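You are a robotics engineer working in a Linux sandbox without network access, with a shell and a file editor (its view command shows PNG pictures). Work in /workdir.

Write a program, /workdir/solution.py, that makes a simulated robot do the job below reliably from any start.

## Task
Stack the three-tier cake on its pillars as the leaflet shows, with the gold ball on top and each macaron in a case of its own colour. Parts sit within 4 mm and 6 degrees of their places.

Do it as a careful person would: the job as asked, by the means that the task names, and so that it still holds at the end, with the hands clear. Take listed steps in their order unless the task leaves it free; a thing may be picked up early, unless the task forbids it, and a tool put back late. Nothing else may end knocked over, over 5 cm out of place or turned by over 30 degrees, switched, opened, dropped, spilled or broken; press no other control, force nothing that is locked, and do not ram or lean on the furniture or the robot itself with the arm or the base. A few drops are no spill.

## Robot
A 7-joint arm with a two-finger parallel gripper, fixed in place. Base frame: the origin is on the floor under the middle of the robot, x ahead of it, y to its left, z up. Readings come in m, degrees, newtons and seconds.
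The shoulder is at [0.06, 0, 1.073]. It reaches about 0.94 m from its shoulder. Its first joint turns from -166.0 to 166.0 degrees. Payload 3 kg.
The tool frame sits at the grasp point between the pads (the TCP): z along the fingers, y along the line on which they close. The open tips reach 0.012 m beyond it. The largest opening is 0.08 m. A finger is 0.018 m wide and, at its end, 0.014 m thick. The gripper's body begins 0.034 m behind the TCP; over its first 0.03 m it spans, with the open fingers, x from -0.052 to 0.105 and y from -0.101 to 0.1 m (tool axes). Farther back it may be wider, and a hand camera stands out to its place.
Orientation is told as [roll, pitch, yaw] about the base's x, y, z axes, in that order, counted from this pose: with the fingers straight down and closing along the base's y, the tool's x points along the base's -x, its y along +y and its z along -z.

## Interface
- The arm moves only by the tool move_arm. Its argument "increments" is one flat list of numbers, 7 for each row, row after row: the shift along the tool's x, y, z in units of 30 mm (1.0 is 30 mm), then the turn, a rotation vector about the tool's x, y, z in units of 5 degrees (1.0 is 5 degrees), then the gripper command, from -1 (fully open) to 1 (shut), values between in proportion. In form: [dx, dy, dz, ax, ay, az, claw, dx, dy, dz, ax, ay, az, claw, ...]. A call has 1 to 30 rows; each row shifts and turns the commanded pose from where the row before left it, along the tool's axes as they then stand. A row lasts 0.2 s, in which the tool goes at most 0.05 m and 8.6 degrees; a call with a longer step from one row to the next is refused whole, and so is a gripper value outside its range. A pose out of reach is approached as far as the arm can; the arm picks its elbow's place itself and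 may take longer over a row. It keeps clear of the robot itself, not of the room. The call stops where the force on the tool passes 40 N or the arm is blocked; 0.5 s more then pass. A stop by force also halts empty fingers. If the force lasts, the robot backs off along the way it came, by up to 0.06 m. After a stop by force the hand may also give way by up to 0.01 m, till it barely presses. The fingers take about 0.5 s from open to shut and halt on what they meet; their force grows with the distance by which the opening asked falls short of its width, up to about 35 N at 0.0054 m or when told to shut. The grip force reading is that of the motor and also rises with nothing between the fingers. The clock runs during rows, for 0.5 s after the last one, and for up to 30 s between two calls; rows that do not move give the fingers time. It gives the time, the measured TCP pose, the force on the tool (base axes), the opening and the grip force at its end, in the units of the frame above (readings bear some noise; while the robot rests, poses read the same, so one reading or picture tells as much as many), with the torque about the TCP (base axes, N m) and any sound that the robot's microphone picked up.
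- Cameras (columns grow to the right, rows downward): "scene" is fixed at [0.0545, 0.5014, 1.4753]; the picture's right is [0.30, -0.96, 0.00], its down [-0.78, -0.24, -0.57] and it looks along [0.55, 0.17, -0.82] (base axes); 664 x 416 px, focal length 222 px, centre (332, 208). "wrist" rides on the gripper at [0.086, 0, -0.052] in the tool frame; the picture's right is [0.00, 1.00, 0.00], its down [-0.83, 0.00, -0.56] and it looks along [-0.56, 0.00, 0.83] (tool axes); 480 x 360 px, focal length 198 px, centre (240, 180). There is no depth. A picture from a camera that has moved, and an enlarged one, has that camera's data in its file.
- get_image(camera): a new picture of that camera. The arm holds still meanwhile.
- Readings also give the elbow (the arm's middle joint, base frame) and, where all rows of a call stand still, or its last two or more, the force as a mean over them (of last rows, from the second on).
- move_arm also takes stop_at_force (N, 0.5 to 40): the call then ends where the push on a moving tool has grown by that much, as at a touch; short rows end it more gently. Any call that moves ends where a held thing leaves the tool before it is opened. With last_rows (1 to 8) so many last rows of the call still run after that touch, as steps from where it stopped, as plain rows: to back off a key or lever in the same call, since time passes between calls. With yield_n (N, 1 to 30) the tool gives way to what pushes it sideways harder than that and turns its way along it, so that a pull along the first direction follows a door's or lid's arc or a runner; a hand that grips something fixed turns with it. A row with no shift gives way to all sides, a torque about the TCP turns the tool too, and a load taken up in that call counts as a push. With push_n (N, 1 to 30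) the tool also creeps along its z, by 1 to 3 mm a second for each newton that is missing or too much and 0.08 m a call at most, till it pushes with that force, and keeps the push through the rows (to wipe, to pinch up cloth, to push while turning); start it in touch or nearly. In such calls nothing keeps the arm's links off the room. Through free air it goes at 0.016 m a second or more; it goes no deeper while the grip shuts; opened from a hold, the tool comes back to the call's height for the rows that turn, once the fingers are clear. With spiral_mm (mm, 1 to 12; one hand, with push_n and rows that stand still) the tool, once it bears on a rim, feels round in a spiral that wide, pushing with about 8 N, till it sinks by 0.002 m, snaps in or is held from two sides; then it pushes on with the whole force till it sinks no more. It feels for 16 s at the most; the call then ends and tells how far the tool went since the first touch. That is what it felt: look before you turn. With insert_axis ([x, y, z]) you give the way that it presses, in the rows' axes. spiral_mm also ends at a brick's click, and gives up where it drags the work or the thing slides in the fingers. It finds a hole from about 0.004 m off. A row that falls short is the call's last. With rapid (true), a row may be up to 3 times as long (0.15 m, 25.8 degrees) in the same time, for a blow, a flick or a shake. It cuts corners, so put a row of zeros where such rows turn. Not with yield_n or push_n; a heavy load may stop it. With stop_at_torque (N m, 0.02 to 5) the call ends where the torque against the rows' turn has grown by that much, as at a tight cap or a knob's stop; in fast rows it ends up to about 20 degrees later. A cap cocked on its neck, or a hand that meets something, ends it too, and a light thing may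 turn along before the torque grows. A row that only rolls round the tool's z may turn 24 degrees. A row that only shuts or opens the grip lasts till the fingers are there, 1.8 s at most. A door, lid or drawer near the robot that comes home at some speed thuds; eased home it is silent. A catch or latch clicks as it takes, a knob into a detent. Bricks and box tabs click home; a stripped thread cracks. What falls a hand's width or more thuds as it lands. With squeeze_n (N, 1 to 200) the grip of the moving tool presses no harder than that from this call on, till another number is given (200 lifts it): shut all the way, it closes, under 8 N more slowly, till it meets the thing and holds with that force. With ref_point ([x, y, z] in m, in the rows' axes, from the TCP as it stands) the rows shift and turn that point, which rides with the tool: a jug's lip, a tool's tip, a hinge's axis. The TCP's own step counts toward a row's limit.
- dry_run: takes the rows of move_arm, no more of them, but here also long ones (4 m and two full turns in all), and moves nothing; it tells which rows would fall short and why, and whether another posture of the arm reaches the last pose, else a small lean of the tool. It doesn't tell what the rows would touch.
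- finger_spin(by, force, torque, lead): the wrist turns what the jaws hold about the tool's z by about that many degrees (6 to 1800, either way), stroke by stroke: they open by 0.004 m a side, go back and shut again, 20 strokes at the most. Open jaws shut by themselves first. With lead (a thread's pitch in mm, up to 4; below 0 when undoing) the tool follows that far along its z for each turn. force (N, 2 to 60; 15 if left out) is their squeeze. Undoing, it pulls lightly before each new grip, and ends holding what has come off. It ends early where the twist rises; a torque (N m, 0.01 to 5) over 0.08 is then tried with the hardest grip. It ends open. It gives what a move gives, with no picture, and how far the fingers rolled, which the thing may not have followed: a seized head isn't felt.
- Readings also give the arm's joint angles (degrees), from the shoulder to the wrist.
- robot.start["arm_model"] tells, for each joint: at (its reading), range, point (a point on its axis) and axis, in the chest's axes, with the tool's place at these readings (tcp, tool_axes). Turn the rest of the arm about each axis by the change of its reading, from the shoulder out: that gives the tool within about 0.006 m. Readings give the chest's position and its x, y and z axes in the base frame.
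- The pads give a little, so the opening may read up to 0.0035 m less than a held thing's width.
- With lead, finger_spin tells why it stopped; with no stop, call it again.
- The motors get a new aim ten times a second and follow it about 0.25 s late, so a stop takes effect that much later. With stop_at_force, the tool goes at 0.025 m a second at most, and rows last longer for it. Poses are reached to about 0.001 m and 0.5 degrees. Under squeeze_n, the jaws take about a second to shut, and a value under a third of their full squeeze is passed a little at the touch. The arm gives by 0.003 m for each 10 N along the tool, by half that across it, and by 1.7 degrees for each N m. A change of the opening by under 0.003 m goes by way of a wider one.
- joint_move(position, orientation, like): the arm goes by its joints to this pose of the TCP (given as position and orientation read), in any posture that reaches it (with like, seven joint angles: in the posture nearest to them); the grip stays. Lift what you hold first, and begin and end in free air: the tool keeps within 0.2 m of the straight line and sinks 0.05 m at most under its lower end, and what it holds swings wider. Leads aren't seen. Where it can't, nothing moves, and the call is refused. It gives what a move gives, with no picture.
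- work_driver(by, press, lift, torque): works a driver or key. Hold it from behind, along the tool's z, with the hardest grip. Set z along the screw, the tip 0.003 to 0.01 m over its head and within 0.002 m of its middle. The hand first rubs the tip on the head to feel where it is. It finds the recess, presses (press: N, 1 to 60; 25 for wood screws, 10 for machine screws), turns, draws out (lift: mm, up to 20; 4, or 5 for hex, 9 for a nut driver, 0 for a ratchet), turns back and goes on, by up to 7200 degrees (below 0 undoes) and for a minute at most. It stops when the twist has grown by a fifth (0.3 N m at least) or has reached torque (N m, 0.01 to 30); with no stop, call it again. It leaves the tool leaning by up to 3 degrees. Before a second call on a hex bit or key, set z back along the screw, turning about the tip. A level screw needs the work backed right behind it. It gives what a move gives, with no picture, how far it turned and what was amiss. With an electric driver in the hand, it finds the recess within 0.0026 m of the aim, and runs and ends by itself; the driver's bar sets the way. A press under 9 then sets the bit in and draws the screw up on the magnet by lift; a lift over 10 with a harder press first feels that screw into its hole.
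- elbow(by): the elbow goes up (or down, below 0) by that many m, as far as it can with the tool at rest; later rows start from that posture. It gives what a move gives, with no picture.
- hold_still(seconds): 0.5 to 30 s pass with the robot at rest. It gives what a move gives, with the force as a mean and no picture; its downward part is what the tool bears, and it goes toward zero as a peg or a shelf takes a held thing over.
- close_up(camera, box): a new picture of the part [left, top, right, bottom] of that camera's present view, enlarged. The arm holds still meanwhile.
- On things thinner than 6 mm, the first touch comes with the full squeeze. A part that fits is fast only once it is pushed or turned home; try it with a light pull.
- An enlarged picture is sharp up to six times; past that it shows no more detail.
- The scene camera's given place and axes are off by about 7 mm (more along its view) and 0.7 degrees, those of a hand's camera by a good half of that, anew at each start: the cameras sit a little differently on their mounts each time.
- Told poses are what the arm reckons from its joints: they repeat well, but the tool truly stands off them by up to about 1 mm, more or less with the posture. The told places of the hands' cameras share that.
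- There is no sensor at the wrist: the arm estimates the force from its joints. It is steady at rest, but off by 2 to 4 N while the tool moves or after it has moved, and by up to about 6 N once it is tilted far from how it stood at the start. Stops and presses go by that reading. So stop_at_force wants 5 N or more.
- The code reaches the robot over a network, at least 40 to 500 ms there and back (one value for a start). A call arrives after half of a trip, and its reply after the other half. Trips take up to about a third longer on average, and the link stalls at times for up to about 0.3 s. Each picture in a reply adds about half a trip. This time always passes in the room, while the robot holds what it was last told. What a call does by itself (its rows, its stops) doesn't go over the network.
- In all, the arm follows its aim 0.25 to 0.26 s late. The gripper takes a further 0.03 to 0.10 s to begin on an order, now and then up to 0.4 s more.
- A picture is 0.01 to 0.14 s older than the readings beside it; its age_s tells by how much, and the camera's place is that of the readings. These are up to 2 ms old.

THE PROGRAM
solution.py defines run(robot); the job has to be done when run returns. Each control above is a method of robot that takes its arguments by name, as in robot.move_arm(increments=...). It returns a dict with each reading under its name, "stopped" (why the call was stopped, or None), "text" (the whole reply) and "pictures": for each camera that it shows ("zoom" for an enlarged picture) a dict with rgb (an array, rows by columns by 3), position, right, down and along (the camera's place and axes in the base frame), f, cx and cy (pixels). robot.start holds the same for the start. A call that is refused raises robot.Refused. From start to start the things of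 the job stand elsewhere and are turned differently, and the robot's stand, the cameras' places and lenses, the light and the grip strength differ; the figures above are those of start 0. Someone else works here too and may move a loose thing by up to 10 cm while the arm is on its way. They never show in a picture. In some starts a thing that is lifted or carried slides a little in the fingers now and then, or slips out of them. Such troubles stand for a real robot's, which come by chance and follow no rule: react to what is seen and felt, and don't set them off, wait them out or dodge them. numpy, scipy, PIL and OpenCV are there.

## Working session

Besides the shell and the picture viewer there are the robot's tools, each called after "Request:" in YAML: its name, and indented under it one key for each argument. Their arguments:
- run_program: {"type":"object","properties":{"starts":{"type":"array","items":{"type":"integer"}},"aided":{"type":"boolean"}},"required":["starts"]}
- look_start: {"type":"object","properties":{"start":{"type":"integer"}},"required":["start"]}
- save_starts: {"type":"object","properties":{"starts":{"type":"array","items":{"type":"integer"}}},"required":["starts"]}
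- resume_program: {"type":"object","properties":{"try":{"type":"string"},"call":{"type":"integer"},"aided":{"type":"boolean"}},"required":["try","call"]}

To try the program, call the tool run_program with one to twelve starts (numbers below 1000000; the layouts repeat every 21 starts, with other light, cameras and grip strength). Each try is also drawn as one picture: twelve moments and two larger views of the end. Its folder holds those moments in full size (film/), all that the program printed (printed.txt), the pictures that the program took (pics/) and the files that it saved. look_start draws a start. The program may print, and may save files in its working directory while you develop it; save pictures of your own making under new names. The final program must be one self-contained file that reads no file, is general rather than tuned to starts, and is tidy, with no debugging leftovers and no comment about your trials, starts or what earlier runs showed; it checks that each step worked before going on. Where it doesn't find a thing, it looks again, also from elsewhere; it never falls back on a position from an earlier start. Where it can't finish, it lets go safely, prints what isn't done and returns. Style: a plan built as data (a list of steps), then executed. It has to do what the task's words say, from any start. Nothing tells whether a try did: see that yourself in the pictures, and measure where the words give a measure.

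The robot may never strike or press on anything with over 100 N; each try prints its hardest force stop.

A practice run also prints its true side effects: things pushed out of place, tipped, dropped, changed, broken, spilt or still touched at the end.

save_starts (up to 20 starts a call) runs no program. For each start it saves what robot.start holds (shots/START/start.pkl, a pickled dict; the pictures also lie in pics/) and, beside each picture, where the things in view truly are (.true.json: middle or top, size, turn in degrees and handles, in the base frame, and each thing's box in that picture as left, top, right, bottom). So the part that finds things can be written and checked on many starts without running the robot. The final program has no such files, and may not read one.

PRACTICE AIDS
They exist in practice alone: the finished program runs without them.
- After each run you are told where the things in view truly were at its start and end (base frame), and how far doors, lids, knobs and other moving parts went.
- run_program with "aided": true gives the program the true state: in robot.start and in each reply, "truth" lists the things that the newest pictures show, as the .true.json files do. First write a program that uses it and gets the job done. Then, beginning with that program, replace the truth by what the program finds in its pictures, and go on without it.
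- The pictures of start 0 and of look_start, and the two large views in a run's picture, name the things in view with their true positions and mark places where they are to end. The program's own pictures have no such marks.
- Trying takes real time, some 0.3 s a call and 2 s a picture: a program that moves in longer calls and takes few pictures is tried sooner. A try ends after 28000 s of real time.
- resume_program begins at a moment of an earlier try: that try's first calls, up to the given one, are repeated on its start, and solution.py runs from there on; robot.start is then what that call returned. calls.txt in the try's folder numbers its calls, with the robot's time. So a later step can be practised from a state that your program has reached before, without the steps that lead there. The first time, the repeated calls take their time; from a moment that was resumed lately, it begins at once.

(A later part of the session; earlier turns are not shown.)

```bash
cd /workdir && cat src/25_models.py
```

```text
# ------------------------------------------------------------------------------------------ shapes

@dataclass(frozen=True, eq=False)
class Grip:
    """A way to hold a part across a width, with the hand's pose and the offset it comes from in the part's frame.

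    The fingers come at one opening and let go at another. A lean marks a grip on a plate's rim from above.
    """
    pose: Pose
    width: float
    opening: float
    release: float
    squeeze: float
    lead_in: tuple = (0.0, 0.0, 0.0)
    lean: float = 0.0

    def turned(self, yaw):
        return replace(self, pose=upright(np.zeros(3), yaw) @ self.pose, lead_in=turn(Z, yaw) @ self.lead_in)


def pinch(height, pitch, depth=0.003):
    """The hand in a part's frame, with the pads' middle on the part's axis."""
    axes = hand_axes(0.0, pitch)
    return Pose(height * Z - depth * axes[:, 2], axes)


class Shape:
    """A kind of thing.

    Drums (radius, bottom, top, rounding) enclose it, and turns about its axis leave it the same. A part is
    seated in one of its grips; its spare grips only serve to move it on the counter, where it lies as in its
    resting pose. In the hand it may be off by its play, or have slid.
    """
    name, drums, turns = "", (), range(0, 360, 15)
    middle, size, resting = np.zeros(3), 0.0, Pose()
    grips, spare_grips = (), ()
    play, speed, hover, headroom = (1, 1, 2, 1, 1.5, 1), 0.18, 0.05, 0.022
    slides = (span(6, 2), [0], span(12, 1.5), [0], span(14, 2), [0])

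    def solids(self, pose):
        return [Drum(pose, *drum) for drum in self.drums]

    @property
    def skin(self):
        return np.vstack([circle(radius - (rounding if z in (bottom, top) else 0), z, 24 if radius > 0.03 else 8)
                          for radius, bottom, top, rounding in self.drums
                          for z in np.linspace(bottom, top, 3 + int((top - bottom) / 0.02))])


class Macaron(Shape):
    RADIUS, HEIGHT = 0.0207, 0.024
    SHELL = [(0.012, 0.012), (0.0165, 0.0108), (0.0202, 0.0075), (RADIUS, 0.0049), (0.0201, 0.0032)]
    BODY = revolved([(radius, 0.012 + side * z) for radius, z in SHELL for side in (-1, 1)])
    drums, middle, size = [(RADIUS, 0.0, HEIGHT, 0.007)], HEIGHT / 2 * Z, 0.024
    headroom, play = 0.09, (2, 1, 2, 1.5, 3, 1.5)

    def __init__(self, colour):
        self.name, self.colour = f"{colour} macaron", colour
        self.grips = self.spare_grips = [
            Grip(pinch(0.0075 + 0.0127 * np.cos(np.radians(45 - abs(pitch))), pitch), 2 * self.RADIUS, 0.058, 0.051, 12)
            for pitch in range(-50, 51, 10)]

    def edges(self, view, pose):
        outline, eye = outline_edge(view, pose, self.BODY, self.colour), pose.inverse(view.pose.p) - self.middle
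        radius, z = self.SHELL[-1]
        filling = circle_edge(view, pose, self.middle + np.sign(eye[2]) * z * Z, radius, self.colour)
        facing = np.sum(unit(flat(filling.points)) * unit(eye + self.middle - filling.points), axis=1) > 0.45
        return [outline.where(np.abs(outline.points[:, 2] - self.middle[2]) > 0.0045),
                filling.where(facing & (view.pixel_size(pose.p) < 0.0005))]


class Pillar(Shape):
    def __init__(self, name, radius, length, colour):
        self.name, self.radius, self.length, self.colour = name, radius, length, colour
        self.drums, self.middle, self.size = [(radius, 0.0, length, 0.003)], length / 2 * Z, length / 2
        self.body = revolved([(radius - 0.002, 0.0), (radius, 0.003), (radius, length - 0.003), (radius - 0.002, length)])
        self.grips = [Grip(pinch(length - 0.019 + abs(pitch) * 1e-4, pitch), 2 * radius, 2 * radius + 0.016, 2 * radius + 0.01, 25)
                      for pitch in (0, -15, 15, -25, 25, -35, -45, -55, -65)]

    def edges(self, view, pose):
        edges = [outline_edge(view, pose, self.body, "colour", 120)]
        if unit(view.pose.p - pose(self.length * Z)) @ pose.axis > 0.4:
            edges.append(circle_edge(view, pose, self.length * Z, self.radius - 0.002, "colour", 1, 32))
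        return edges


class Ball(Shape):
    RADIUS, CENTRE, STICK = 0.016, 0.056, 0.003
    name, colour, middle, size = "gold ball", "gold", CENTRE * Z, 0.06
    drums = [(RADIUS, CENTRE - RADIUS, CENTRE + RADIUS, RADIUS), (STICK, 0.0, CENTRE, 0.002)]
    STICK_BODY = revolved([(0.001, 0.0), (STICK, 0.004), (STICK, CENTRE - RADIUS + 0.004)])
    play, resting = (2, 1, 3, 3, 3, 3), Pose(RADIUS * Z, turn(Y, 76.0)) @ Pose(-CENTRE * Z)

    def __init__(self):
        """The hand camera can tell how the stick slants only in a grip that is nearly in line with it."""
        in_line = [pinch(self.CENTRE, pitch, 0.005) for pitch in range(0, -36, -5)]
        from_above = [self.resting.inverse @ upright(np.zeros(3), side + yaw) @ pinch(self.RADIUS, pitch, 0.005)
                      for side in (0, 180) for yaw in span(45, 22.5) for pitch in span(36, 12)]
        self.grips, self.spare_grips = ([Grip(pose, 2 * self.RADIUS, 0.043, 0.041, 20) for pose in poses]
                                        for poses in (in_line, from_above))

    def edges(self, view, pose):
        eye = pose.inverse(view.pose.p) - self.middle
        share = self.RADIUS / np.linalg.norm(eye)
        rim = self.middle + self.RADIUS * circle(np.sqrt(1 - share ** 2), share, 60) @ swing(Z, eye).T
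        return [outline_edge(view, pose, rim, "gold", 60), outline_edge(view, pose, self.STICK_BODY, "light", 60)]


class Tier(Shape):
    """A cake with gold-ringed sockets in its top."""
    turns = range(0, 360, 90)

    def __init__(self, name, radius, height, socket_circle, ring):
        self.name, self.radius, self.height, self.ring = name, radius, height, ring
        self.sockets = circle(socket_circle, height, 4 if socket_circle else 1)
        self.middle, self.drums = height / 2 * Z, [(socket_circle + 0.02, height - 0.001, height, 0.0)]

    def socket_edges(self, view, pose):
        if unit(view.pose.p - pose(self.height * Z)) @ pose.axis < 0.3:
            return []
        return [circle_edge(view, pose, centre, radius, "warm", falls, 32)
                for centre in self.sockets for radius, falls in zip(self.ring, (-1, 1))]

    edges = socket_edges


class BottomTier(Tier):
    BOARD, BOARD_TOP = 0.148, 0.012
    CASE_CIRCLE, CASE_RADIUS, CASE_FLOOR, CASE_TOP = 0.1173, 0.025, 0.012, 0.0185

    def __init__(self, *measures):
        super().__init__(*measures)
        self.size = self.BOARD
        self.drums = [(self.BOARD, 0.0, self.BOARD_TOP, 0.0), (self.radius, 0.0, self.height, 0.003)]

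    def edges(self, view, pose):
        board = revolved([(self.BOARD, 0.0), (self.BOARD, self.BOARD_TOP)], 180)
        return self.socket_edges(view, pose) + [outline_edge(view, pose, board, "gold", 160)]


class UpperTier(Tier):
    """A cake on a plate that has a rim of sixteen flats, and four cups for feet."""
    RIM_BOTTOM, RIM_TOP, RIM_WALL, FOOT, FLAT = 0.014, 0.0297, 0.003, 0.0115, 22.5
    speed, hover = 0.12, 0.055
    slides = (span(9, 3), [0], span(6, 3), span(18, 3), span(12, 3), span(4, 4))

    def __init__(self, *measures, rim, foot_circle, lean, bite, heavy):
        """A heavy tier sags in a grip on its rim; it is carried with a finger under its plate."""
        super().__init__(*measures)
        self.rim, self.size, self.feet, self.heavy = rim, rim + 0.005, circle(foot_circle, 0.0, 4), heavy
        self.drums = [(foot_circle + self.FOOT, 0.0, self.RIM_BOTTOM, 0.0), (rim, self.RIM_BOTTOM, self.RIM_TOP, 0.0),
                      (self.radius, self.RIM_BOTTOM, self.height, 0.005)]
        self.cake = revolved([(self.radius, self.RIM_TOP)] + [
            (self.radius - inset, self.height - drop) for inset, drop in ((0, 0.005), (0.0015, 0.0015), (0.005, 0))], 90)
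        self.spare_grips = [self.rim_grip(lean, bite, side).turned(direction - 90)
                            for direction in np.arange(self.FLAT / 2, 90, self.FLAT) for side in (0, 180)]
        self.grips = [self.level_grip(side).turned(direction - 90)
                      for direction in (15, 45, 75) for side in (0, 180)] if heavy else self.spare_grips

    def rim_grip(self, lean, bite, side):
        """The hand astride the rim, leaning outward so that the inner finger clears the cake."""
        axes, slope = turn(X, -lean) @ hand_axes(side), np.radians(lean)
        width, along = (self.RIM_WALL + bite * np.sin(slope)) / np.cos(slope), axes[:, 2]
        inner_edge = np.array([0.0, self.rim - self.RIM_WALL, self.RIM_TOP])
        pose = Pose(inner_edge + (width / 2 + 0.0013) * np.cross(X, along) + (bite - FINGER_TIP) * along, axes)
        return Grip(pose, width, width + 0.004, width + 0.004, 14, (0.0, 0.016 * np.tan(slope) - 0.003, 0.016), lean)

    def level_grip(self, side):
        """The hand level, one finger under the plate and one on its rim."""
        pose = Pose([0.0, self.radius + 0.0035 + FINGER_TIP, (self.RIM_BOTTOM + self.RIM_TOP) / 2], turn(X, -90) @ hand_axes(side))
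        return Grip(pose, self.RIM_TOP - self.RIM_BOTTOM, 0.025, 0.023, 200, (0.0, 0.03, 0.0))

    @property
    def surface(self):
        """Points on the rim and on the cake's side, and their normals."""
        rings = [(self.rim, z, 1.0, 0.0) for z in np.arange(self.RIM_BOTTOM + 0.003, self.RIM_TOP, 0.0012)]
        rings += [(radius, self.RIM_TOP, 0.0, 1.0) for radius in np.linspace(self.rim - self.RIM_WALL, self.rim, 6)]
        rings += [(self.radius, z, 1.0, 0.0) for z in np.arange(self.RIM_TOP, self.height - 0.004, 0.0015)]
        return revolved([ring[:2] for ring in rings], 180), revolved([ring[2:] for ring in rings], 180)

    def edges(self, view, pose):
        wall = circle_edge(view, pose, self.RIM_BOTTOM * Z, self.rim - 0.0007, "colour", 1, 120)
        facing = np.sum(unit(flat(wall.points)) * unit(pose.inverse(view.pose.p) - wall.points), axis=1) > 0.25
        cake = outline_edge(view, pose, self.cake, "colour", 160)
        return self.socket_edges(view, pose) + [wall.where(facing), cake.where(cake.points[:, 2] > self.RIM_TOP + 0.003)] + [
            circle_edge(view, pose, self.RIM_TOP * Z, radius, "light", falls, 120)
            for radius, falls in ((self.rim, 1), (self.rim - self.RIM_WALL, -1))]


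class Feet(Shape):
    """The cups under an upper tier's plate."""

    def __init__(self, tier):
        self.tier, self.middle = tier, tier.middle
        self.foot = revolved([(tier.FOOT, 0.0), (tier.FOOT, tier.RIM_BOTTOM + 0.003)], 36)

    def solids(self, pose):
        return self.tier.solids(pose)[1:] + [Drum(pose @ Pose(foot), self.tier.FOOT, 0.0, 0.02) for foot in self.tier.feet]

    def edges(self, view, pose):
        return [outline_edge(view, pose, self.foot + foot, "colour", 60) for foot in self.tier.feet]


class Rack(Shape):
    """The wooden block that holds the pillars, long ones in one row and short ones in the other."""
    LOW, HIGH, FLOOR = (-0.112, -0.046, 0.0), (0.112, 0.046, 0.031), 0.006
    COLUMNS, ROW, BALL_HOLE = (-0.046, 0.0, 0.046, 0.092), 0.027, -0.093
    name, middle, size = "rack", 0.03 * Z, 0.13

    def solids(self, pose):
        return [Block(pose, self.LOW, self.HIGH)]

    def edges(self, view, pose):
        return [outline_edge(view, pose, np.array(list(itertools.product(*zip(self.LOW, self.HIGH)))), "wood", 160)]

    def stock(self):
        return [(shape, Pose([x, side * self.ROW, self.FLOOR])) for shape, side in ((LONG, -1), (SHORT, 1)) for x in self.COLUMNS]


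class Leaflet(Shape):
    """A leaning sheet: x runs along its foot and y up its face."""
    WIDTH, HEIGHT = 0.42, 0.33

    def solids(self, pose):
        return [Block(pose, (-self.WIDTH / 2, 0.0, -0.12), (self.WIDTH / 2, self.HEIGHT, 0.0))]

    def edges(self, view, pose):
        sheet = np.array([(x * self.WIDTH / 2, y, 0.0) for x in (-1, 1) for y in (0.008, 0.2)])
        edge = outline_edge(view, pose, sheet, "light", 200)
        return [edge.where(np.abs(edge.points[:, 0]) > self.WIDTH / 2 - 1e-6)]


class Brink(Shape):
    """A stretch of the counter's edge: x runs along it and y inward."""

    def __init__(self, first, last):
        self.points = np.outer(np.linspace(first, last, 160), X)

    def edges(self, view, pose):
        along = unit(view.project(pose(self.points + 1e-3 * X)) - view.project(pose(self.points)))
        return [Edge(view, self.points, along[:, ::-1] * [-1, 1], "light")]


MACARONS = {colour: Macaron(colour) for colour in ("pink", "teal", "yellow")}
LONG, SHORT = Pillar("long pillar", 0.008, 0.110, "white"), Pillar("short pillar", 0.007, 0.092, "gold")
BOTTOM = BottomTier("bottom tier", 0.09, 0.072, 0.0467, (0.0094, 0.0116))
SOCKETS = Tier("sockets", 0.09, 0.072, 0.0467, (0.0094, 0.0116))
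MIDDLE = UpperTier("middle tier", 0.06, 0.068, 0.034, (0.0084, 0.0106),
                   rim=0.082, foot_circle=0.0467, lean=20.0, bite=0.0095, heavy=True)
TOP = UpperTier("top tier", 0.037, 0.060, 0.0, (0.0044, 0.0066),
                rim=0.058, foot_circle=0.034, lean=23.0, bite=0.011, heavy=False)
BALL, RACK, LEAFLET = Ball(), Rack(), Leaflet()


@dataclass(eq=False)
class Thing:
    shape: Shape
    pose: Pose

    @property
    def middle(self):
        return self.pose(self.shape.middle)

    @property
    def solids(self):
        return self.shape.solids(self.pose)

    @property
    def way_out(self):
        """The direction in which it is lifted: along its axis where it stands in a hole."""
        return self.pose.axis if self.shape in (LONG, SHORT, BALL) and self.pose.lean < 20 else Z


def solids_of(things):
    return [solid for thing in things for solid in thing.solids]
```

```bash
cd /workdir && cat src/30_motion.py
```

```text
# -------------------------------------------------------------------------------------- kinematics

def azimuth(point):
    return float(bearing(point - SHOULDER))


def angles_round(axis, a, b):
    """The turns about axes from directions a to directions b, which are square to them."""
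    return np.degrees(np.arctan2(np.sum(axis * np.cross(a, b), axis=-1), np.sum(a * b, axis=-1)))


class Postures:
    """The arm's joint angles and links for tool poses, with the elbow straight up, to rank them before the robot is asked."""
    UPPER_ARM, FOREARM, WRIST_OFFSET, HAND, LINK_RADIUS = 0.3266, 0.3928, 0.088, 0.21, 0.068
    LOW, HIGH = np.array([[-158, -93, -158, 38, -158, -27, -203], [158, 93, 158, 168, 158, 173, 113]])

    def __init__(self, poses):
        R = np.array([pose.R for pose in poses])
        fingers = R[:, :, 2]
        flange = np.array([pose.p for pose in poses]) - self.HAND * fingers - SHOULDER
        out = unit(flat(flange))
        along = unit(out - Z)
        for _ in range(4):
            hinge = unit(np.cross(along, fingers))
            hinge[np.sum(hinge * np.cross(Z, out), axis=1) < -0.85] *= -1
            wrist = flange - self.WRIST_OFFSET * np.cross(fingers, hinge)
            reach, out = np.clip(np.linalg.norm(wrist, axis=1), 0.1, 0.719), unit(flat(wrist))
            at_shoulder, at_wrist = (np.arccos((reach ** 2 + a ** 2 - b ** 2) / (2 * reach * a))
                                     for a, b in itertools.permutations((self.UPPER_ARM, self.FOREARM)))
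            fall = np.arccos(unit(wrist)[:, 2])
            lift, slope = np.degrees(fall - at_shoulder) - 14.6, np.degrees(fall + at_wrist) + 12.1
            along, upper = (heading(angle)[:, 1:2] * out + heading(angle)[:, :1] * Z for angle in (slope, lift + 14.6))
        self.angles = np.column_stack([
            bearing(out), lift, 0 * lift, slope - lift, angles_round(along, np.cross(Z, out), hinge),
            angles_round(hinge, along, fingers), wrap(angles_round(fingers, hinge, R[:, :, 1]) + 45.0) - 45.0])
        elbow = self.UPPER_ARM * upper
        self.links = SHOULDER + np.stack([elbow + share * (wrist - elbow) for share in np.linspace(0.2, 1, 5)] + [flange], axis=1)

    @property
    def strain(self):
        """Grows as a posture nears a joint's limit, full stretch or the wrist's singular line; infinite past a limit."""
        q = self.angles
        room = np.minimum(q - self.LOW, self.HIGH - q)
        return (np.square(np.maximum(1 - room / 25, 0)).sum(axis=1) + np.square(np.maximum(1 - q[:, 5] / 25, 0))
                + np.square(q[:, 4] / 110) + np.where(room.min(axis=1) < 0, np.inf, 0.0))


def winding(pose):
    """The hand's yaw, counted on past a half turn as the wrist's range has it."""
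    q = Postures([pose]).angles[0]
    by_joints = q[0] - q[4] - q[6]
    return by_joints + wrap(bearing(-swing(pose.axis, -Z) @ pose.R[:, 0]) - by_joints)


def line(start, goal, step=0.02):
    """Poses on a straight way on which the wrist doesn't wind past its limits and a load stays level."""
    yaw = winding(goal) - winding(start)
    unwound = Pose(goal.p, turn(Z, -yaw) @ goal.R)
    distance, angle = start.gap(unwound)
    count = max(1, int(np.ceil(max(distance / step, max(angle, abs(yaw)) / 10))))
    poses = [start.toward(unwound, k / count) for k in range(1, count + 1)]
    return [pose.turned(turn(Z, yaw * k / count), pose.p) for k, pose in enumerate(poses, 1)]


# --------------------------------------------------------------------------------------------- arm

class Arm:
    """Moves the tool along lists of poses and keeps track of the pose last commanded."""

    def __init__(self, robot):
        self.robot = robot
        self.claw = max(-1.0, 1 - 2 * robot.start["opening"] / FULL_OPENING)
        self.held_width = 0.0
        self.read(robot.start)
        self.aim, self.readings = self.pose, 1

    def read(self, reply):
        R = Rotation.from_euler("xyz", reply["orientation"], degrees=True).as_matrix()
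        self.pose = Pose(reply["position"], R @ FINGERS_DOWN)
        self.opening, self.force = reply["opening"], np.array(reply["ft_force"])

    def rows(self, path):
        return [float(v) for a, b in zip([self.aim] + path, path)
                for v in (*(a.R.T @ (b.p - a.p) / 0.03), *(turn_vector(a.R.T @ b.R) / 5), self.claw)]

    def can_follow(self, path):
        picks = np.unique(np.linspace(0, len(path) - 1, 30).round().astype(int))
        try:
            return "would fall short" not in self.robot.dry_run(increments=self.rows([path[k] for k in picks]))
        except self.robot.Refused:
            return False

    def paced(self, path, speed):
        """One pose for each row, starting and ending gently."""
        knots = [self.aim] + path
        efforts = [max(d / (0.2 * speed), a / min(8.0, 50 * speed), 1e-9)
                   for d, a in (p.gap(q) for p, q in zip(knots, path))]
        marks = np.concatenate([[0.0], np.cumsum(efforts)])
        count = int(np.ceil(marks[-1])) + (2 if marks[-1] > 1 else 0)
        pace = np.minimum(np.minimum(np.arange(1, count + 1), np.arange(count, 0, -1)), 2.5) if count > 3 else np.ones(count)
        places = np.interp(np.cumsum(pace) / pace.sum() * marks[-1], marks, np.arange(len(knots)))
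        legs = np.minimum(places.astype(int), len(path) - 1)
        return [knots[leg].toward(knots[leg + 1], place - leg) for leg, place in zip(legs, places)]

    def follow(self, path, speed=0.18, rest=0, **options):
        """Runs through the poses; gives the reason where the robot stopped early."""
        poses = self.paced(path, speed)
        poses += [poses[-1]] * rest
        for first in range(0, len(poses), 30):
            chunk = poses[first:first + 30]
            reply = self.robot.move_arm(increments=self.rows(chunk), **options)
            self.read(reply)
            self.aim, self.readings = (self.pose, 1) if reply["stopped"] else (chunk[-1], self.readings)
            if self.opening < 0.4 * self.held_width or "left the tool" in str(reply["stopped"]):
                raise Slipped("it slipped from the fingers")
            if reply["stopped"]:
                return reply["stopped"]
        self.readings = min(self.readings + 1, 4)
        self.aim = self.aim.toward(self.pose, 1.0 if self.aim.gap(self.pose)[0] > 0.004 else 1 / self.readings)
        return None

    def move(self, path, speed=0.18, rest=0):
        stopped = self.follow(path, speed, rest)
        if stopped:
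            raise Trouble(f"the arm was stopped: {stopped}")

    def touch(self, goal, force, speed=0.025):
        """Goes straight toward a pose and tells whether the tool met something first."""
        return self.follow([goal], speed, stop_at_force=force) is not None

    def feel_to(self, goal, speed=0.025):
        """Goes gently to a pose that should be free."""
        self.touch(goal, 7.0, speed)
        if self.pose.gap(goal)[0] > 0.003:
            raise Trouble("the fingers met something on the way")

    def set_opening(self, width, shift=np.zeros(3), **options):
        self.claw = float(np.clip(1 - 2 * width / FULL_OPENING, -1, 1))
        self.read(self.robot.move_arm(increments=self.rows([self.aim.shifted(shift)]), **options))
        self.aim = self.aim.shifted(shift)

    def squeeze(self, force):
        """Shuts the fingers with at most that force and gives it time to build up."""
        self.set_opening(0.0, squeeze_n=force)
        self.read(self.robot.move_arm(increments=self.rows([self.aim] * 4)))
```

```bash
cd /workdir && cat src/50_scene.py src/60_hand.py
```

```text
# ------------------------------------------------------------------------------------------- scene

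class Scene:
    """What stands where. The first of the built and of the racked things carries the others."""

    def __init__(self, start):
        self.counter = USUAL_COUNTER_HEIGHT
        self.fixtures = [Drum(Pose(start["pictures"]["scene"]["position"]), 0.05, -0.02, 0.3)]
        self.built, self.racked, self.loose = [], [], []
        self.front = self.side = None

    @property
    def cake(self):
        return self.built[0].pose

    def tier(self, shape):
        return next(thing for thing in self.built if thing.shape is shape)

    def solids(self, *without):
        return self.fixtures + solids_of(thing for thing in self.built + self.racked + self.loose if thing not in without)

    def above_counter(self, points):
        """Distances from the counter, which ends at its front edge once that is known."""
        height = points[..., 2] - self.counter
        return signed_distance(np.array([height, -self.front.inverse(points)[..., 1]])) if self.front else height

    def free_spots(self, thing, keep_off=()):
        """Places on the counter where a part can be put down, the near, roomy and well reached ones first."""
        spots = Map(self.cake.p, 0.56, 0.01).points.reshape(-1, 3)
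        room = clearance(spots[:, None] + 0.01 * Z, self.solids(thing) + list(keep_off), 0.2) - thing.shape.size
        inside = np.minimum(self.front.inverse(spots)[:, 1], self.side.inverse(spots)[:, 1])
        way, reach = (np.linalg.norm(flat(spots - point), axis=1) for point in (thing.middle, SHOULDER))
        costs = 0.7 * way + np.abs(reach - 0.55) - 1.5 * np.minimum(room, 0.1) - 0.5 * np.minimum(inside, 0.12)
        usable = np.flatnonzero((room > 0.012) & (inside > 0.06) & (inside < 0.4))
        return spots[usable[np.argsort(costs[usable])]]

    def parts(self, shape):
        return [thing for thing in self.racked + self.loose if thing.shape is shape]

    def forget(self, thing):
        for group in (self.built, self.racked, self.loose):
            if thing in group:
                group.remove(thing)

    @staticmethod
    def carry(group, pose):
        change = pose @ group[0].pose.inverse
        for thing in group:
            thing.pose = change @ thing.pose

    def note_edges(self, views):
        """The counter's edge toward the robot, and its end on the left of the cake."""
        cake, solids = self.cake.p, self.solids()
        self.front = find_brink(views, solids, cake, azimuth(cake) - 90 + span(45, 15), (-0.5, 0.5))
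        if self.front:
            self.side = find_brink(views, solids, self.front(self.front.inverse(cake) * X), [self.front.yaw - 90], (-0.25, -0.01))
        if not self.side:
            raise Trouble("the counter's edges aren't clear in the pictures")

    def note_rack(self, view):
        solids = self.fixtures + solids_of(self.built)
        for guess in spot_rack(view, self.counter):
            corners = guess(box_skin(*zip(RACK.LOW, RACK.HIGH), 1.0))
            if view.shows(view.project(corners)).all() and apart(guess.p, self.cake.p) > BOTTOM.BOARD + 0.03:
                pose, support = measure_rack(view, guess, solids)
                if support > 0.5 and self.racked:
                    self.carry(self.racked, pose)
                elif support > 0.5:
                    self.racked = [Thing(RACK, pose)] + [Thing(shape, pose @ place) for shape, place in RACK.stock()]

    def sightings(self, view):
        """The parts on the counter that a view shows."""
        solids = self.fixtures + solids_of(self.built + self.racked)

        def free(point):
            return apart(point, SHOULDER) < 0.98 and not hidden(point[None], view.pose.p, solids, 0.005)[0]

        def spots(colour, height, radius):
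            return [flat(p) + self.counter * Z for p in spot_discs(view, colour, self.counter + height, radius, self.cake) if free(p)]

        found = [(MIDDLE, *measure_loose(MIDDLE, [view], pose, solids), 0.33)
                 for pose in spot_sockets(MIDDLE, view, chart_below(view, self.counter + MIDDLE.height)) if free(pose(MIDDLE.middle))]
        found += [(TOP, *measure_loose(TOP, [view], upright(p), solids, 0.015), 0.45) for p in spots("blue", 0.05, 0.03)]
        for colour, shape in MACARONS.items():
            found += [(shape, *measure_loose(shape, [view], upright(p), solids), 0.33) for p in spots(colour, 0.018, 0.013)]
        found += [(BALL, *measure_ball([view], p + BALL.RADIUS * Z, solids), 0.7) for p in spots("gold", BALL.RADIUS, 0.011)]
        return [Thing(shape, pose) for shape, pose, support, least in sorted(found, key=lambda entry: entry[3] - entry[2])
                if support > least and view.shows(view.project(pose(shape.skin))).mean() > 0.85]

    def gone(self, thing, view):
        """Whether a view shows a thing's place plainly, but not the thing."""
        points, solids = thing.pose(thing.shape.skin), self.solids(thing)
        in_plain_view = (angle_between(view.pose.p - thing.middle, Z) < 40 and view.shows(view.project(points)).all()
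                         and hidden(points, view.pose.p, solids).mean() < 0.3)
        return in_plain_view and Gauge(thing.shape, [view], solids).fit(thing.pose, (2, 2, 2, 2, 2, 2))[1] < 0.4

    def note(self, view):
        """Brings the loose things and the rack up to date with a view; where two would overlap, the larger or newer counts."""
        self.note_rack(view)
        things = self.sightings(view) + [thing for thing in self.loose if not self.gone(thing, view)]
        self.loose = []
        for thing in sorted(things, key=lambda thing: not isinstance(thing.shape, Tier)):
            if clearance(thing.middle[None], solids_of(self.racked[:1] + self.loose)) > 0.006:
                self.loose.append(thing)

# -------------------------------------------------------------------------------------------- hand

class Hand:
    """Plans and makes the moves of the hand, its camera and what it holds, clear of the scene."""

    def __init__(self, robot, scene):
        self.robot, self.scene, self.arm = robot, scene, Arm(robot)
        self.lens = Lens(np.median(robot.start["pictures"]["wrist"]["rgb"].reshape(-1, 3), axis=0))
        self.held = self.grip = None

    @property
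    def load(self):
        """The held part where it is now; its pose in self.held is in the tool's frame."""
        return Thing(self.held.shape, self.arm.pose @ self.held.pose)

    def skin(self):
        load = [self.held.pose(self.held.shape.skin)] if self.held else []
        return np.vstack([HAND_SKIN, finger_skin(self.arm.opening)] + load)

    def room(self, poses, skin, solids, floor=0.0):
        """How far the skin stays from the solids, and from a floor over the counter, in each pose."""
        points = np.array([pose(skin) for pose in poses]).reshape(-1, len(skin), 3)
        return np.minimum(clearance(points, solids), self.scene.above_counter(points).min(axis=1) - floor)

    def effort(self, poses, solids):
        """How awkward each pose is for the arm; infinite where it is out of reach or a link would hit something."""
        postures = Postures(poses)
        gaps = np.minimum(clearance(postures.links, solids, 0.12), self.scene.above_counter(postures.links).min(axis=1))
        return np.where(gaps > Postures.LINK_RADIUS + 0.008, postures.strain, np.inf)

    def rate(self, poses, opening, solids):
        """The cost of working in each pose with the fingers at an opening."""
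        costs = self.effort(poses, solids) + np.square(np.degrees(np.arccos(np.clip([-pose.axis[2] for pose in poses], -1, 1))) / 45)
        for skin, least, ample in ((finger_skin(opening), 0.001, 0.008), (HAND_SKIN, 0.003, 0.025)):
            left = np.flatnonzero(np.isfinite(costs))
            room = self.room([poses[k] for k in left], skin, solids)
            costs[left] += np.where(room > least, 3 * np.square(np.maximum(1 - room / ample, 0)), np.inf)
        return costs

    def detour(self, poses):
        """How long the way to each pose is, roughly."""
        q = Postures([self.arm.aim] + poses).angles
        return np.linalg.norm([pose.p - self.arm.aim.p for pose in poses], axis=1) / 0.5 + np.abs(q[1:, 6] - q[0, 6]) / 300

    def routes(self, goal, margin):
        """Ways up, across and down that clear the scene, the lowest first."""
        start, skin, solids = self.arm.aim, self.skin(), self.scene.solids()
        ends = np.minimum(self.room([start, goal], skin, solids), margin) - 0.003
        direct = line(start, goal)
        distance, angle = start.gap(goal)
        floor, least = (0.0, ends.min()) if distance < 0.03 and angle < 15 else (0.03, margin)
        if self.room(direct, skin, solids, floor).min() > least:
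            yield direct
        for height, pull in itertools.product(np.arange(min(start.p[2], goal.p[2]), CEILING + 0.02, 0.02), (0.0, 0.08, 0.18)):
            a, b = (end.shifted(max(height - end.p[2], 0) * Z - pull * unit(flat(end.p - SHOULDER))
                                * (apart(end.p, SHOULDER) > 0.45 + pull / 2)) for end in (start, goal))
            legs = line(start, a), line(a, b), line(b, goal)
            if (self.room([a] + legs[1], skin, solids, 0.03).min() > margin
                    and all(self.room(leg, skin, solids).min() > end for leg, end in zip(legs[::2], ends))):
                yield legs[0] + legs[1] + legs[2]

    def travel(self, goal):
        speed, solids = self.held.shape.speed if self.held else Shape.speed, self.scene.solids()
        for margin in (0.02, 0.008):
            plausible = (path for path in self.routes(goal, margin) if np.isfinite(self.effort(path, solids)).all())
            for path in itertools.islice(plausible, 3):
                if self.arm.can_follow(path):
                    return self.arm.move(path, speed, rest=2)
        raise NoWay("there is no clear way to the next pose")

    def picture(self):
        return View(self.robot.get_image(camera="wrist")["pictures"]["wrist"], self.lens, self.arm.opening)

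    def close_up(self, *things):
        """An enlarged picture of the part of the view that holds the things."""
        camera = self.arm.pose @ CAMERA @ self.lens.mount
        whole = self.robot.start["pictures"]["wrist"]
        size = np.array(whole["rgb"].shape[1::-1])
        local = camera.inverse(np.vstack([thing.pose(thing.shape.skin) for thing in things]))
        pixels = np.clip(size / 2 + whole["f"] * local[:, :2] / np.maximum(local[:, 2:], 0.01), 0, size)
        margin = 0.014 * whole["f"] / max(np.median(local[:, 2]), 0.08)
        half = size / 2 * np.clip(((np.ptp(pixels, axis=0) + 2 * margin) / size).max(), 1 / 6, 1)
        centre = np.clip((pixels.min(axis=0) + pixels.max(axis=0)) / 2, half, size - half)
        reply = self.robot.close_up(camera="wrist", box=[int(round(v)) for v in (*(centre - half), *(centre + half))])
        return View(reply["pictures"]["zoom"], self.lens, self.arm.opening)

    def look_at(self, thing, distance=0.22, slant=18.0, avoid=None):
        """Brings the camera to where it has a free view of a thing, if asked from another side than before."""
        point, solids, poses, costs = thing.middle, self.scene.solids(), [], []
        for spin, off_axis, steeper, farther in itertools.product(range(-90, 200, 30), (12, 26, 42, 56), (-12, 0, 8), (1.0, 1.35)):
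            yaw, angle = azimuth(point) + spin, slant + steeper
            back = np.cos(np.radians(angle)) * Z - np.sin(np.radians(angle)) * heading(yaw)
            poses.append(camera_at(point + distance * farther * back, hand_axes(yaw, off_axis - angle)))
            costs.append(abs(steeper) * slant / 700 + farther + abs(off_axis - 26) / 50
                         + (2 * (angle_between(back, avoid - point) < 15) if avoid is not None else 0))
        costs = np.array(costs) + self.detour(poses) + self.effort(poses, solids)
        costs[(self.room(poses, self.skin(), solids) < 0.022) | (np.array([pose.p[2] for pose in poses]) > CEILING)] = np.inf
        marks, others, order = thing.pose(thing.shape.skin[::3]), self.scene.solids(thing), cheapest(costs, 60)
        for k in order:
            costs[k] += 6 * hidden(marks, poses[k](CAMERA.p), others).mean()
        self.travel_to_any([poses[k] for k in sorted(order, key=costs.__getitem__)[:5]])

    def travel_to_any(self, goals):
        """Goes to the first of the poses to which there is a way, and gives its number."""
        for number, goal in enumerate(goals):
            try:
                self.travel(goal)
                return number
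            except NoWay:
                continue
        raise NoWay("there is no clear way to the next pose")
```

```bash
cd /workdir && cat src/70_job.py
```

```text
# -------------------------------------------------------------------------------------------- plan

@dataclass(frozen=True)
class Step:
    """Put a part on a tier: its seat is in that tier's frame, and it sinks into the seat by the depth."""
    label: str
    shape: Shape
    base: Tier
    seat: Pose
    depth: float


def make_plan(cases):
    """The leaflet's steps in their order."""
    long_depth, short_depth, cup_depth, stick_depth = 0.060, 0.048, 0.016, 0.040
    return [
        *(Step(f"{colour} macaron into case {k}", MACARONS[colour], BOTTOM, Pose(place), 0.006)
          for k, (colour, place) in enumerate(cases, 1)),
        *(Step(f"long pillar {k} into the bottom tier", LONG, BOTTOM, Pose(socket - long_depth * Z), long_depth)
          for k, socket in enumerate(BOTTOM.sockets, 1)),
        Step("middle tier onto the long pillars", MIDDLE, BOTTOM,
             Pose((BOTTOM.height - long_depth + LONG.length - cup_depth) * Z), cup_depth),
        *(Step(f"short pillar {k} into the middle tier", SHORT, MIDDLE, Pose(socket - short_depth * Z), short_depth)
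          for k, socket in enumerate(MIDDLE.sockets, 1)),
        Step("top tier onto the short pillars", TOP, MIDDLE,
             Pose((MIDDLE.height - short_depth + SHORT.length - cup_depth) * Z), cup_depth),
        Step("gold ball into the top tier", BALL, TOP, Pose((TOP.height - stick_depth) * Z), stick_depth),
    ]


def variants(shape, pose):
    return [pose @ upright(np.zeros(3), yaw) for yaw in shape.turns]


# --------------------------------------------------------------------------------------------- job

class Job:
    ATTEMPTS = 6

    def __init__(self, robot):
        self.robot, self.scene = robot, Scene(robot.start)
        self.hand = Hand(robot, self.scene)
        self.arm, self.portrait = self.hand.arm, None

    # Finding things

    def view_from_above(self, point, height=0.46):
        """A wide view from over a point, or from as near to it as the arm gets."""
        direction = azimuth(point)
        self.hand.travel_to_any([
            camera_at(flat(SHOULDER) + radius * heading(direction) + (self.scene.counter + height) * Z, hand_axes(direction, 18))
            for radius in np.clip(apart(point, SHOULDER), 0.3, 0.62) - np.array([0.0, 0.05, 0.1])])
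        return self.hand.picture()

    def cake_guesses(self):
        for picture in self.robot.start["pictures"].values():
            yield from spot_cake(View(picture, Lens(np.median(picture["rgb"].reshape(-1, 3), axis=0))), self.scene.counter)
        for direction in (0, 45, 90, -45, -90):
            yield from spot_cake(self.view_from_above(SHOULDER + 0.5 * heading(direction)), self.scene.counter)

    def find_cake(self):
        """The bottom tier's rough pose, and an enlarged view of it from above."""
        for guess in self.cake_guesses():
            view = self.view_from_above(guess)
            for centre in spot_cake(view, self.scene.counter):
                self.hand.lens.white = counter_colour(view, centre)
                view = self.hand.close_up(Thing(BOTTOM, Pose(centre)))
                for pose in spot_sockets(BOTTOM, view, Map(centre + BOTTOM.height * Z, 0.12, 0.001), 0.25):
                    return pose, view
        raise Trouble("the bottom tier isn't in sight")

    def socket_views(self, cake):
        views = []
        for spin, pitch, back, height in ((0, 30, 0.0, 0.26), (0, -12, 0.22, 0.26), (0, 0, 0.09, 0.125), (-85, 10, 0.1, 0.26),
                                          (-85, 0, 0.08, 0.125), (90, 10, 0.1, 0.26), (90, 0, 0.08, 0.125), (170, 0, 0.12, 0.2)):
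            yaw = azimuth(cake.p) + spin
            try:
                self.hand.travel(camera_at(cake((BOTTOM.height + height) * Z) - back * heading(yaw), hand_axes(yaw, pitch)))
            except NoWay:
                continue
            views.append(self.hand.close_up(Thing(SOCKETS, cake)))
        return views

    def survey(self):
        """Calibrates the camera, notes what stands where, and gives the cases."""
        scene = self.scene
        cake, overhead = self.find_cake()
        scene.built = [Thing(BOTTOM, cake)]
        scene.built[0].pose = calibrate(self.hand.lens, self.socket_views(cake), cake)
        scene.counter = scene.cake.p[2]
        outward = heading(azimuth(scene.cake.p))
        views = [self.view_from_above(scene.cake.p + left * np.cross(Z, outward) + beyond * outward)
                 for left, beyond in ((0.28, 0.0), (0.1, 0.08), (-0.1, 0.08), (-0.27, 0.1), (-0.38, -0.08))]
        leaflet = find_leaflet(views, scene.cake)
        scene.fixtures += LEAFLET.solids(leaflet) if leaflet else []
        for note, view in itertools.product((scene.note_rack, scene.note), views):
            note(view)
        scene.note_edges(views)
        return read_cases(overhead, scene.cake)

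    def search(self, shape):
        """Looks over the counter, beginning near the hand, till a part of this shape is in sight."""
        around = azimuth(self.scene.cake.p)
        points = [SHOULDER + radius * heading(around + turn_by) for radius, step in ((0.62, 20), (0.4, 30))
                  for turn_by in span(60, step)]
        while points and not self.scene.parts(shape):
            points.sort(key=lambda point: -apart(point, self.arm.pose.p))
            try:
                self.scene.note(self.view_from_above(points.pop(), 0.4))
            except NoWay:
                continue
        if not self.scene.parts(shape):
            raise Trouble(f"no {shape.name} is in sight")

    def remeasure(self, thing, views, least=0.5):
        """Corrects a loose part's pose, and tells whether the last view still shows it there."""
        solids = self.scene.solids(thing)
        pose, _ = measure_loose(thing.shape, views, thing.pose, solids, 0.0045)
        if Gauge(thing.shape, views[-1:], solids).fit(pose, (1, 1, 1, 1, 1, 1), (0.0012,))[1] < least:
            return False
        thing.pose = pose
        return True

    def locate(self, shape):
        """A part of this shape, measured from close by, and the view of it."""
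        for _ in range(6):
            self.search(shape)
            guess = min(self.scene.parts(shape), key=lambda thing: apart(thing.middle, SHOULDER))
            self.hand.look_at(guess, 0.16 + shape.size)
            self.scene.note(self.hand.picture())
            for thing in self.scene.parts(shape):
                if apart(thing.middle, guess.middle) < 0.02:
                    view = self.hand.close_up(thing)
                    if self.remeasure(thing, [view]):
                        if shape is TOP:
                            self.find_feet(thing)
                        return thing, view
                    self.scene.forget(thing)
        raise Trouble(f"no {shape.name} is clear in the pictures")

    def find_feet(self, thing):
        """Turns the top tier's pose to where its feet are; only low views show them."""
        views = []
        for _ in range(3):
            self.hand.look_at(thing, 0.2, 76.0, views[-1].pose.p if views else None)
            views.append(self.hand.close_up(thing))
            thing.pose, support = measure_feet(thing.shape, views, thing.pose, self.scene.solids(thing))
            if support > 0.5 and len(views) > 1:
                return
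        raise Trouble("the top tier's feet aren't clear in the pictures")

    def track(self, base, view):
        """Corrects the pose of a tier of the cake by a view taken over it."""
        solids = self.scene.solids(base) + (self.hand.load.solids if self.hand.held else [])
        pose, support = Gauge(base.shape, [view], solids).fit(base.pose, (2.5, 2.5, 0.5, 0.2, 0.2, 1.0))
        return pose if support > 0.5 else base.pose

    # Picking up

    def grip_costs(self, grips, shape, poses, solids):
        """The cost of each grip (second axis) on a part in each pose (first axis) and at each of its turns (third axis)."""
        hands = [variant @ grip.pose for pose in poses for grip in grips for variant in variants(shape, pose)]
        return self.hand.rate(hands, grips[0].opening, solids).reshape(len(poses), len(grips), -1)

    def pair_costs(self, grips, shape, poses, targets, solids):
        """Like grip_costs, with the cost of putting the part in the handiest of the targets added."""
        there = self.grip_costs(grips, shape, targets, solids).min(axis=(0, 2))
        return self.grip_costs(grips, shape, poses, solids) + there[:, None]

    def choose_grips(self, thing, grips, targets):
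        """The grips, best first, by which a part can be taken and put in one of the target poses."""
        costs = self.pair_costs(grips, thing.shape, [thing.pose], targets, self.scene.solids(thing)).ravel()
        grips = [grip.turned(yaw) for grip in grips for yaw in thing.shape.turns]
        return [grips[k] for k in cheapest(costs + 0.5 * self.hand.detour([thing.pose @ grip.pose for grip in grips]), 6)]

    def reach_for(self, thing, view, grips):
        """Brings the open fingers round a part in one of the grips, looking once more on the way, and gives that grip."""
        shape, arm = thing.shape, self.arm

        def before(grip, height):
            return (thing.pose @ grip.pose.shifted(grip.lead_in)).shifted(height * thing.way_out)

        grip = grips[self.hand.travel_to_any([before(grip, shape.hover) for grip in grips])]
        arm.set_opening(grip.opening, squeeze_n=200)
        if not self.remeasure(thing, [view, self.hand.close_up(thing)], 0.4):
            raise Trouble("it is no longer where it was")
        arm.move([before(grip, shape.hover)])
        arm.feel_to(before(grip, 0.0))
        if isinstance(shape, UpperTier):
            arm.move([before(grip, 0.0)], rest=2)
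            view = self.hand.picture()
            if Gauge(shape, [view]).fit(thing.pose, (1, 1, 1, 1, 1, 1), (0.0015,))[1] < 0.4:
                raise Trouble("it is no longer where it was")
            self.portrait = Portrait(view, shape, thing.pose)
            arm.feel_to(thing.pose @ grip.pose, 0.01)
        return grip

    def grasp(self, thing, view, grips):
        """Takes hold of a part; a rim is first taken softly and raised a little, so that the plate stays level."""
        arm, grip = self.arm, self.reach_for(thing, view, grips)
        in_hand = Thing(thing.shape, arm.pose.inverse @ thing.pose)
        if grip.lean:
            arm.set_opening(0.0, squeeze_n=7)
            arm.move([arm.aim.shifted(0.002 * Z)], 0.02, rest=1)
        arm.squeeze(grip.squeeze)
        if not -0.006 < arm.opening - grip.width < 0.005:
            raise Trouble("the fingers didn't close on it")
        self.scene.forget(thing)
        self.hand.held, self.hand.grip, arm.held_width = in_hand, grip, arm.opening

    def pick_up(self, thing, view, grips):
        self.grasp(thing, view, grips)
        self.arm.move([self.arm.aim.shifted(0.012 * thing.way_out)], 0.03)
        self.arm.move([self.arm.aim.shifted(0.033 * thing.way_out)], 0.06, rest=2)
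        self.measure_held()

    def measure_held(self):
        """Corrects the pose of the part in the hand."""
        held, view = self.hand.held, self.hand.close_up(self.hand.load)
        gauge, guess = Gauge(held.shape, [view], frame=view.tool.R, pivot=held.pose.inverse.p), self.hand.load.pose
        if isinstance(held.shape, UpperTier):
            pose, support = self.portrait.fit(gauge, guess)
        else:
            pose, support = gauge.fit(guess, held.shape.play)
            slid = gauge.changed(guess, gauge.search(guess, held.shape.slides, 0.001))
            other, other_support = gauge.fit(slid, held.shape.play)
            pose, support = (other, other_support) if other_support > support + 0.05 else (pose, support)
        if support > 0.45:
            held.pose = self.arm.pose.inverse @ pose

    # Putting down

    def hover_over(self, targets, height):
        """Takes the held part over the handiest of some poses and their turns, and gives that pose."""
        held = self.hand.held
        targets = [variant for target in targets for variant in variants(held.shape, target)]
        hands = [target @ held.pose.inverse for target in targets]
        order = cheapest(self.hand.rate(hands, self.hand.grip.release, self.scene.solids()) + 0.3 * self.hand.detour(hands), 5)
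        return targets[order[self.hand.travel_to_any([hands[k].shifted(height * Z) for k in order])]]

    def lower(self, target, depth):
        """Lowers the held part till it is in the target pose or meets something, and tells whether it is there."""
        arm, shape, goal = self.arm, self.hand.held.shape, target @ self.hand.held.pose.inverse
        arm.move([goal.shifted(max(arm.aim.p[2] - goal.p[2], depth + 0.008) * Z)], 0.06)
        if arm.touch(goal.shifted((depth + 0.004) * Z), 7.0):
            return False
        if depth < 0.02:
            arm.touch(goal.shifted(-0.002 * Z), 7.0, 0.01)
            return arm.pose.p[2] - goal.p[2] < max(0.003, 0.3 * depth)
        arm.touch(goal.shifted((depth - 0.014) * Z), 7.0, 0.012)
        if arm.pose.p[2] - goal.p[2] > depth - 0.009:
            return False
        arm.set_opening(0.0, squeeze_n=4)
        arm.touch(goal, 7.0)
        return True

    def let_go(self):
        """Opens the fingers round the held part, draws them off, and gives the part."""
        arm, thing, grip = self.arm, self.hand.load, self.hand.grip
        self.hand.held, arm.held_width = None, 0.0
        outward = unit(flat(arm.aim.p - thing.pose.p)) * bool(grip.lean)
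        if grip.lean:
            arm.squeeze(3)
            lean = np.degrees(np.arcsin(-arm.aim.axis @ outward))
            arm.move([arm.aim.turned(turn(np.cross(Z, outward), grip.lean - lean), arm.aim(0.004 * Z))], 0.03)
        arm.set_opening(grip.release, 0.0015 * outward)
        arm.move([arm.aim.shifted(thing.pose.R @ grip.lead_in + 0.001 * Z)], 0.02)
        arm.move([arm.aim.shifted(0.012 * Z)], 0.04)
        arm.move([arm.aim.shifted(min(thing.shape.hover, CEILING - arm.aim.p[2]) * Z)], 0.1)
        arm.set_opening(FULL_OPENING)
        return thing

    def put_down(self, places):
        """Leaves the held part on the counter in one of the poses."""
        place = self.hover_over(places, 0.03)
        self.measure_held()
        self.lower(place, 0.006)
        self.scene.loose.append(self.let_go())

    # Moving parts on the counter

    def turn_round(self, thing, view, seat):
        """Lays a part where and how a grip that can seat it is possible."""
        shape, solids = thing.shape, self.scene.solids(thing)
        places = [upright(spot, yaw) @ shape.resting for spot in self.scene.free_spots(thing)[:60:20] for yaw in range(0, 360, 30)]
        places = [places[k] for k in cheapest(self.pair_costs(shape.grips, shape, places, [seat], solids).min(axis=(1, 2)), 8)]
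        if not places:
            raise Trouble("there is no place where it could be gripped")
        self.pick_up(thing, view, self.choose_grips(thing, shape.spare_grips, places))
        self.put_down(places)

    def put_aside(self, shape, keep_off):
        thing, view = self.locate(shape)
        places = [thing.pose.shifted(flat(spot - thing.middle)) for spot in self.scene.free_spots(thing, keep_off)[:4]]
        if not places:
            raise Trouble(f"there is no room to put the {shape.name} aside")
        self.pick_up(thing, view, self.choose_grips(thing, shape.spare_grips, places))
        self.put_down(places)

    def plan_slide(self, thing, seat, solids):
        """A pose in which a tier overhangs the counter, and a rim grip that draws it there past the solids; or None."""
        front, start, shape = self.scene.front, thing.pose, thing.shape

        def lane_is_free(spot):
            room = clearance(np.linspace(start.p, spot, 20)[:, None] + 0.01 * Z, solids, 0.15) - shape.rim
            return room.min() > min(0.012, room[0] - 0.001) and self.scene.side.inverse(spot)[1] > shape.rim

        spots = [front([along, OVERHANG, 0.0]) for along in front.inverse(start.p)[0] + span(0.24, 0.015)]
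        places = [upright(spot, start.yaw + by) for spot in spots if lane_is_free(spot) for by in span(75, 7.5)]
        if not places:
            return None
        costs = self.pair_costs(shape.grips, shape, places, [seat], solids).min(axis=(1, 2))
        costs += [6 * apart(place.p, seat.p) + place.gap(start)[1] / 90 for place in places]
        grips, plans, totals = [grip.turned(yaw) for grip in shape.spare_grips for yaw in shape.turns], [], []
        for k in cheapest(costs, 24):
            stages = [start.toward(places[k], share) for share in np.linspace(0, 1, 7)]
            way = places[k].p - start.p - 0.03 * front.R[:, 1]
            for grip in grips:
                askew = max(angle_between(flat(stage.R @ grip.pose.p), way) for stage in stages[::6])
                if askew < 60:
                    plans.append((places[k], grip))
                    totals.append(costs[k] + np.square(askew / 40)
                                  + self.hand.rate([stage @ grip.pose for stage in stages], grip.opening, solids).max())
        return next((plans[k] for k in cheapest(totals, 1)), None)

    def slide(self, thing, view, place, grip):
        """Draws a tier over the counter by its rim."""
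        self.grasp(thing, view, [grip])
        for stage in (thing.pose.toward(place, 0.7), place):
            hand = (stage @ self.hand.held.pose.inverse).p
            turned = turn(Z, stage.yaw - self.hand.load.pose.yaw) @ self.arm.aim.R
            self.arm.move([Pose([*hand[:2], self.arm.aim.p[2]], turned)], 0.05, rest=2)
            self.measure_held()
        self.arm.move([self.arm.aim.shifted(-0.002 * Z)], 0.02)
        self.scene.loose.append(self.let_go())

    def bring_to_edge(self, thing, view, seat):
        """Slides a heavy tier to the counter's edge, where a finger gets under it, or first clears its way there."""
        scene = self.scene
        plan = self.plan_slide(thing, seat, scene.solids(thing))
        if plan:
            return self.slide(thing, view, *plan)
        plan, others = self.plan_slide(thing, seat, scene.solids(*scene.loose)), [t for t in scene.loose if t is not thing]
        if not plan or not others:
            raise Trouble("it has no free way to the counter's edge")
        stages = [thing.pose.toward(plan[0], share) for share in np.linspace(0, 1, 12)]
        lane = solids_of(Thing(thing.shape, stage) for stage in stages)
        lane += [Block(stage @ plan[1].pose, (-0.025, -0.1, -0.08), (0.025, 0.1, 0.0)) for stage in stages]
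        self.put_aside(min(others, key=lambda other: clearance(other.middle[None], lane, 1.0)).shape, lane)

    # Seating

    def place(self, step):
        """Puts the held part into its seat, feeling round for it if it meets an edge."""
        base, height = self.scene.tier(step.base), step.depth + step.shape.headroom
        seat = base.pose.inverse @ self.hover_over([base.pose @ step.seat], height)
        for nudge in np.vstack([np.zeros((2, 3)), circle(0.002, 0.0, 6)]):
            self.measure_held()
            target = (self.track(base, self.hand.close_up(base)) @ seat).shifted(nudge)
            if self.lower(target, step.depth):
                return self.let_go()
            self.arm.move([self.arm.aim.shifted(0.005 * Z), (target @ self.hand.held.pose.inverse).shifted(height * Z)], 0.06, rest=2)
        raise Trouble("it doesn't go into its seat")

    def check(self, step, thing):
        """Looks from up to three sides whether a part that was let go sits in its seat."""
        shape, seat = step.shape, self.scene.tier(step.base).pose @ step.seat
        self.scene.built.append(thing)
        views = [self.hand.close_up(thing)]
        for _ in range(2):
            self.hand.look_at(thing, 0.14 + shape.size, 45.0, views[-1].pose.p)
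            views.append(self.hand.close_up(thing))
            pose, support = Gauge(shape, views, self.scene.solids(thing)).fit(thing.pose, (3, 3, 3, 3, 3, 2))
            if support > 0.4:
                thing.pose = pose
                if np.abs(seat.inverse(thing.middle) - shape.middle).max() < 0.0035 and pose.lean < 5:
                    return
        self.scene.forget(thing)
        self.scene.loose.append(thing)
        raise Trouble("it doesn't sit right")

    def fetch(self, step):
        """Picks a part up in a grip that can seat it; where there is none, the part is moved first."""
        seat = self.scene.tier(step.base).pose @ step.seat
        for _ in range(5):
            thing, view = self.locate(step.shape)
            grips = self.choose_grips(thing, step.shape.grips, [seat])
            if grips:
                return self.pick_up(thing, view, grips)
            (self.bring_to_edge if step.shape is MIDDLE else self.turn_round)(thing, view, seat)
        raise Trouble("there is no way to grip it")

    def do(self, step):
        if not self.hand.held:
            self.fetch(step)
        self.check(step, self.place(step))

    def recover(self, trouble):
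        if isinstance(trouble, Slipped):
            self.hand.held, self.arm.held_width = None, 0.0
        if not self.hand.held:
            self.arm.set_opening(self.arm.opening + 0.004)
            self.arm.follow([self.arm.aim.shifted(min(0.06, CEILING - self.arm.aim.p[2]) * Z)], 0.06)
            self.arm.set_opening(FULL_OPENING)


def run(robot):
    job = Job(robot)
    plan = make_plan(job.survey())
    for step in plan:
        for _ in range(3):
            try:
                job.do(step)
                break
            except Trouble as reason:
                print(f"{step.label}: {reason}")
                job.recover(reason)
        else:
            if job.hand.held or step.shape not in MACARONS.values():
                return
```

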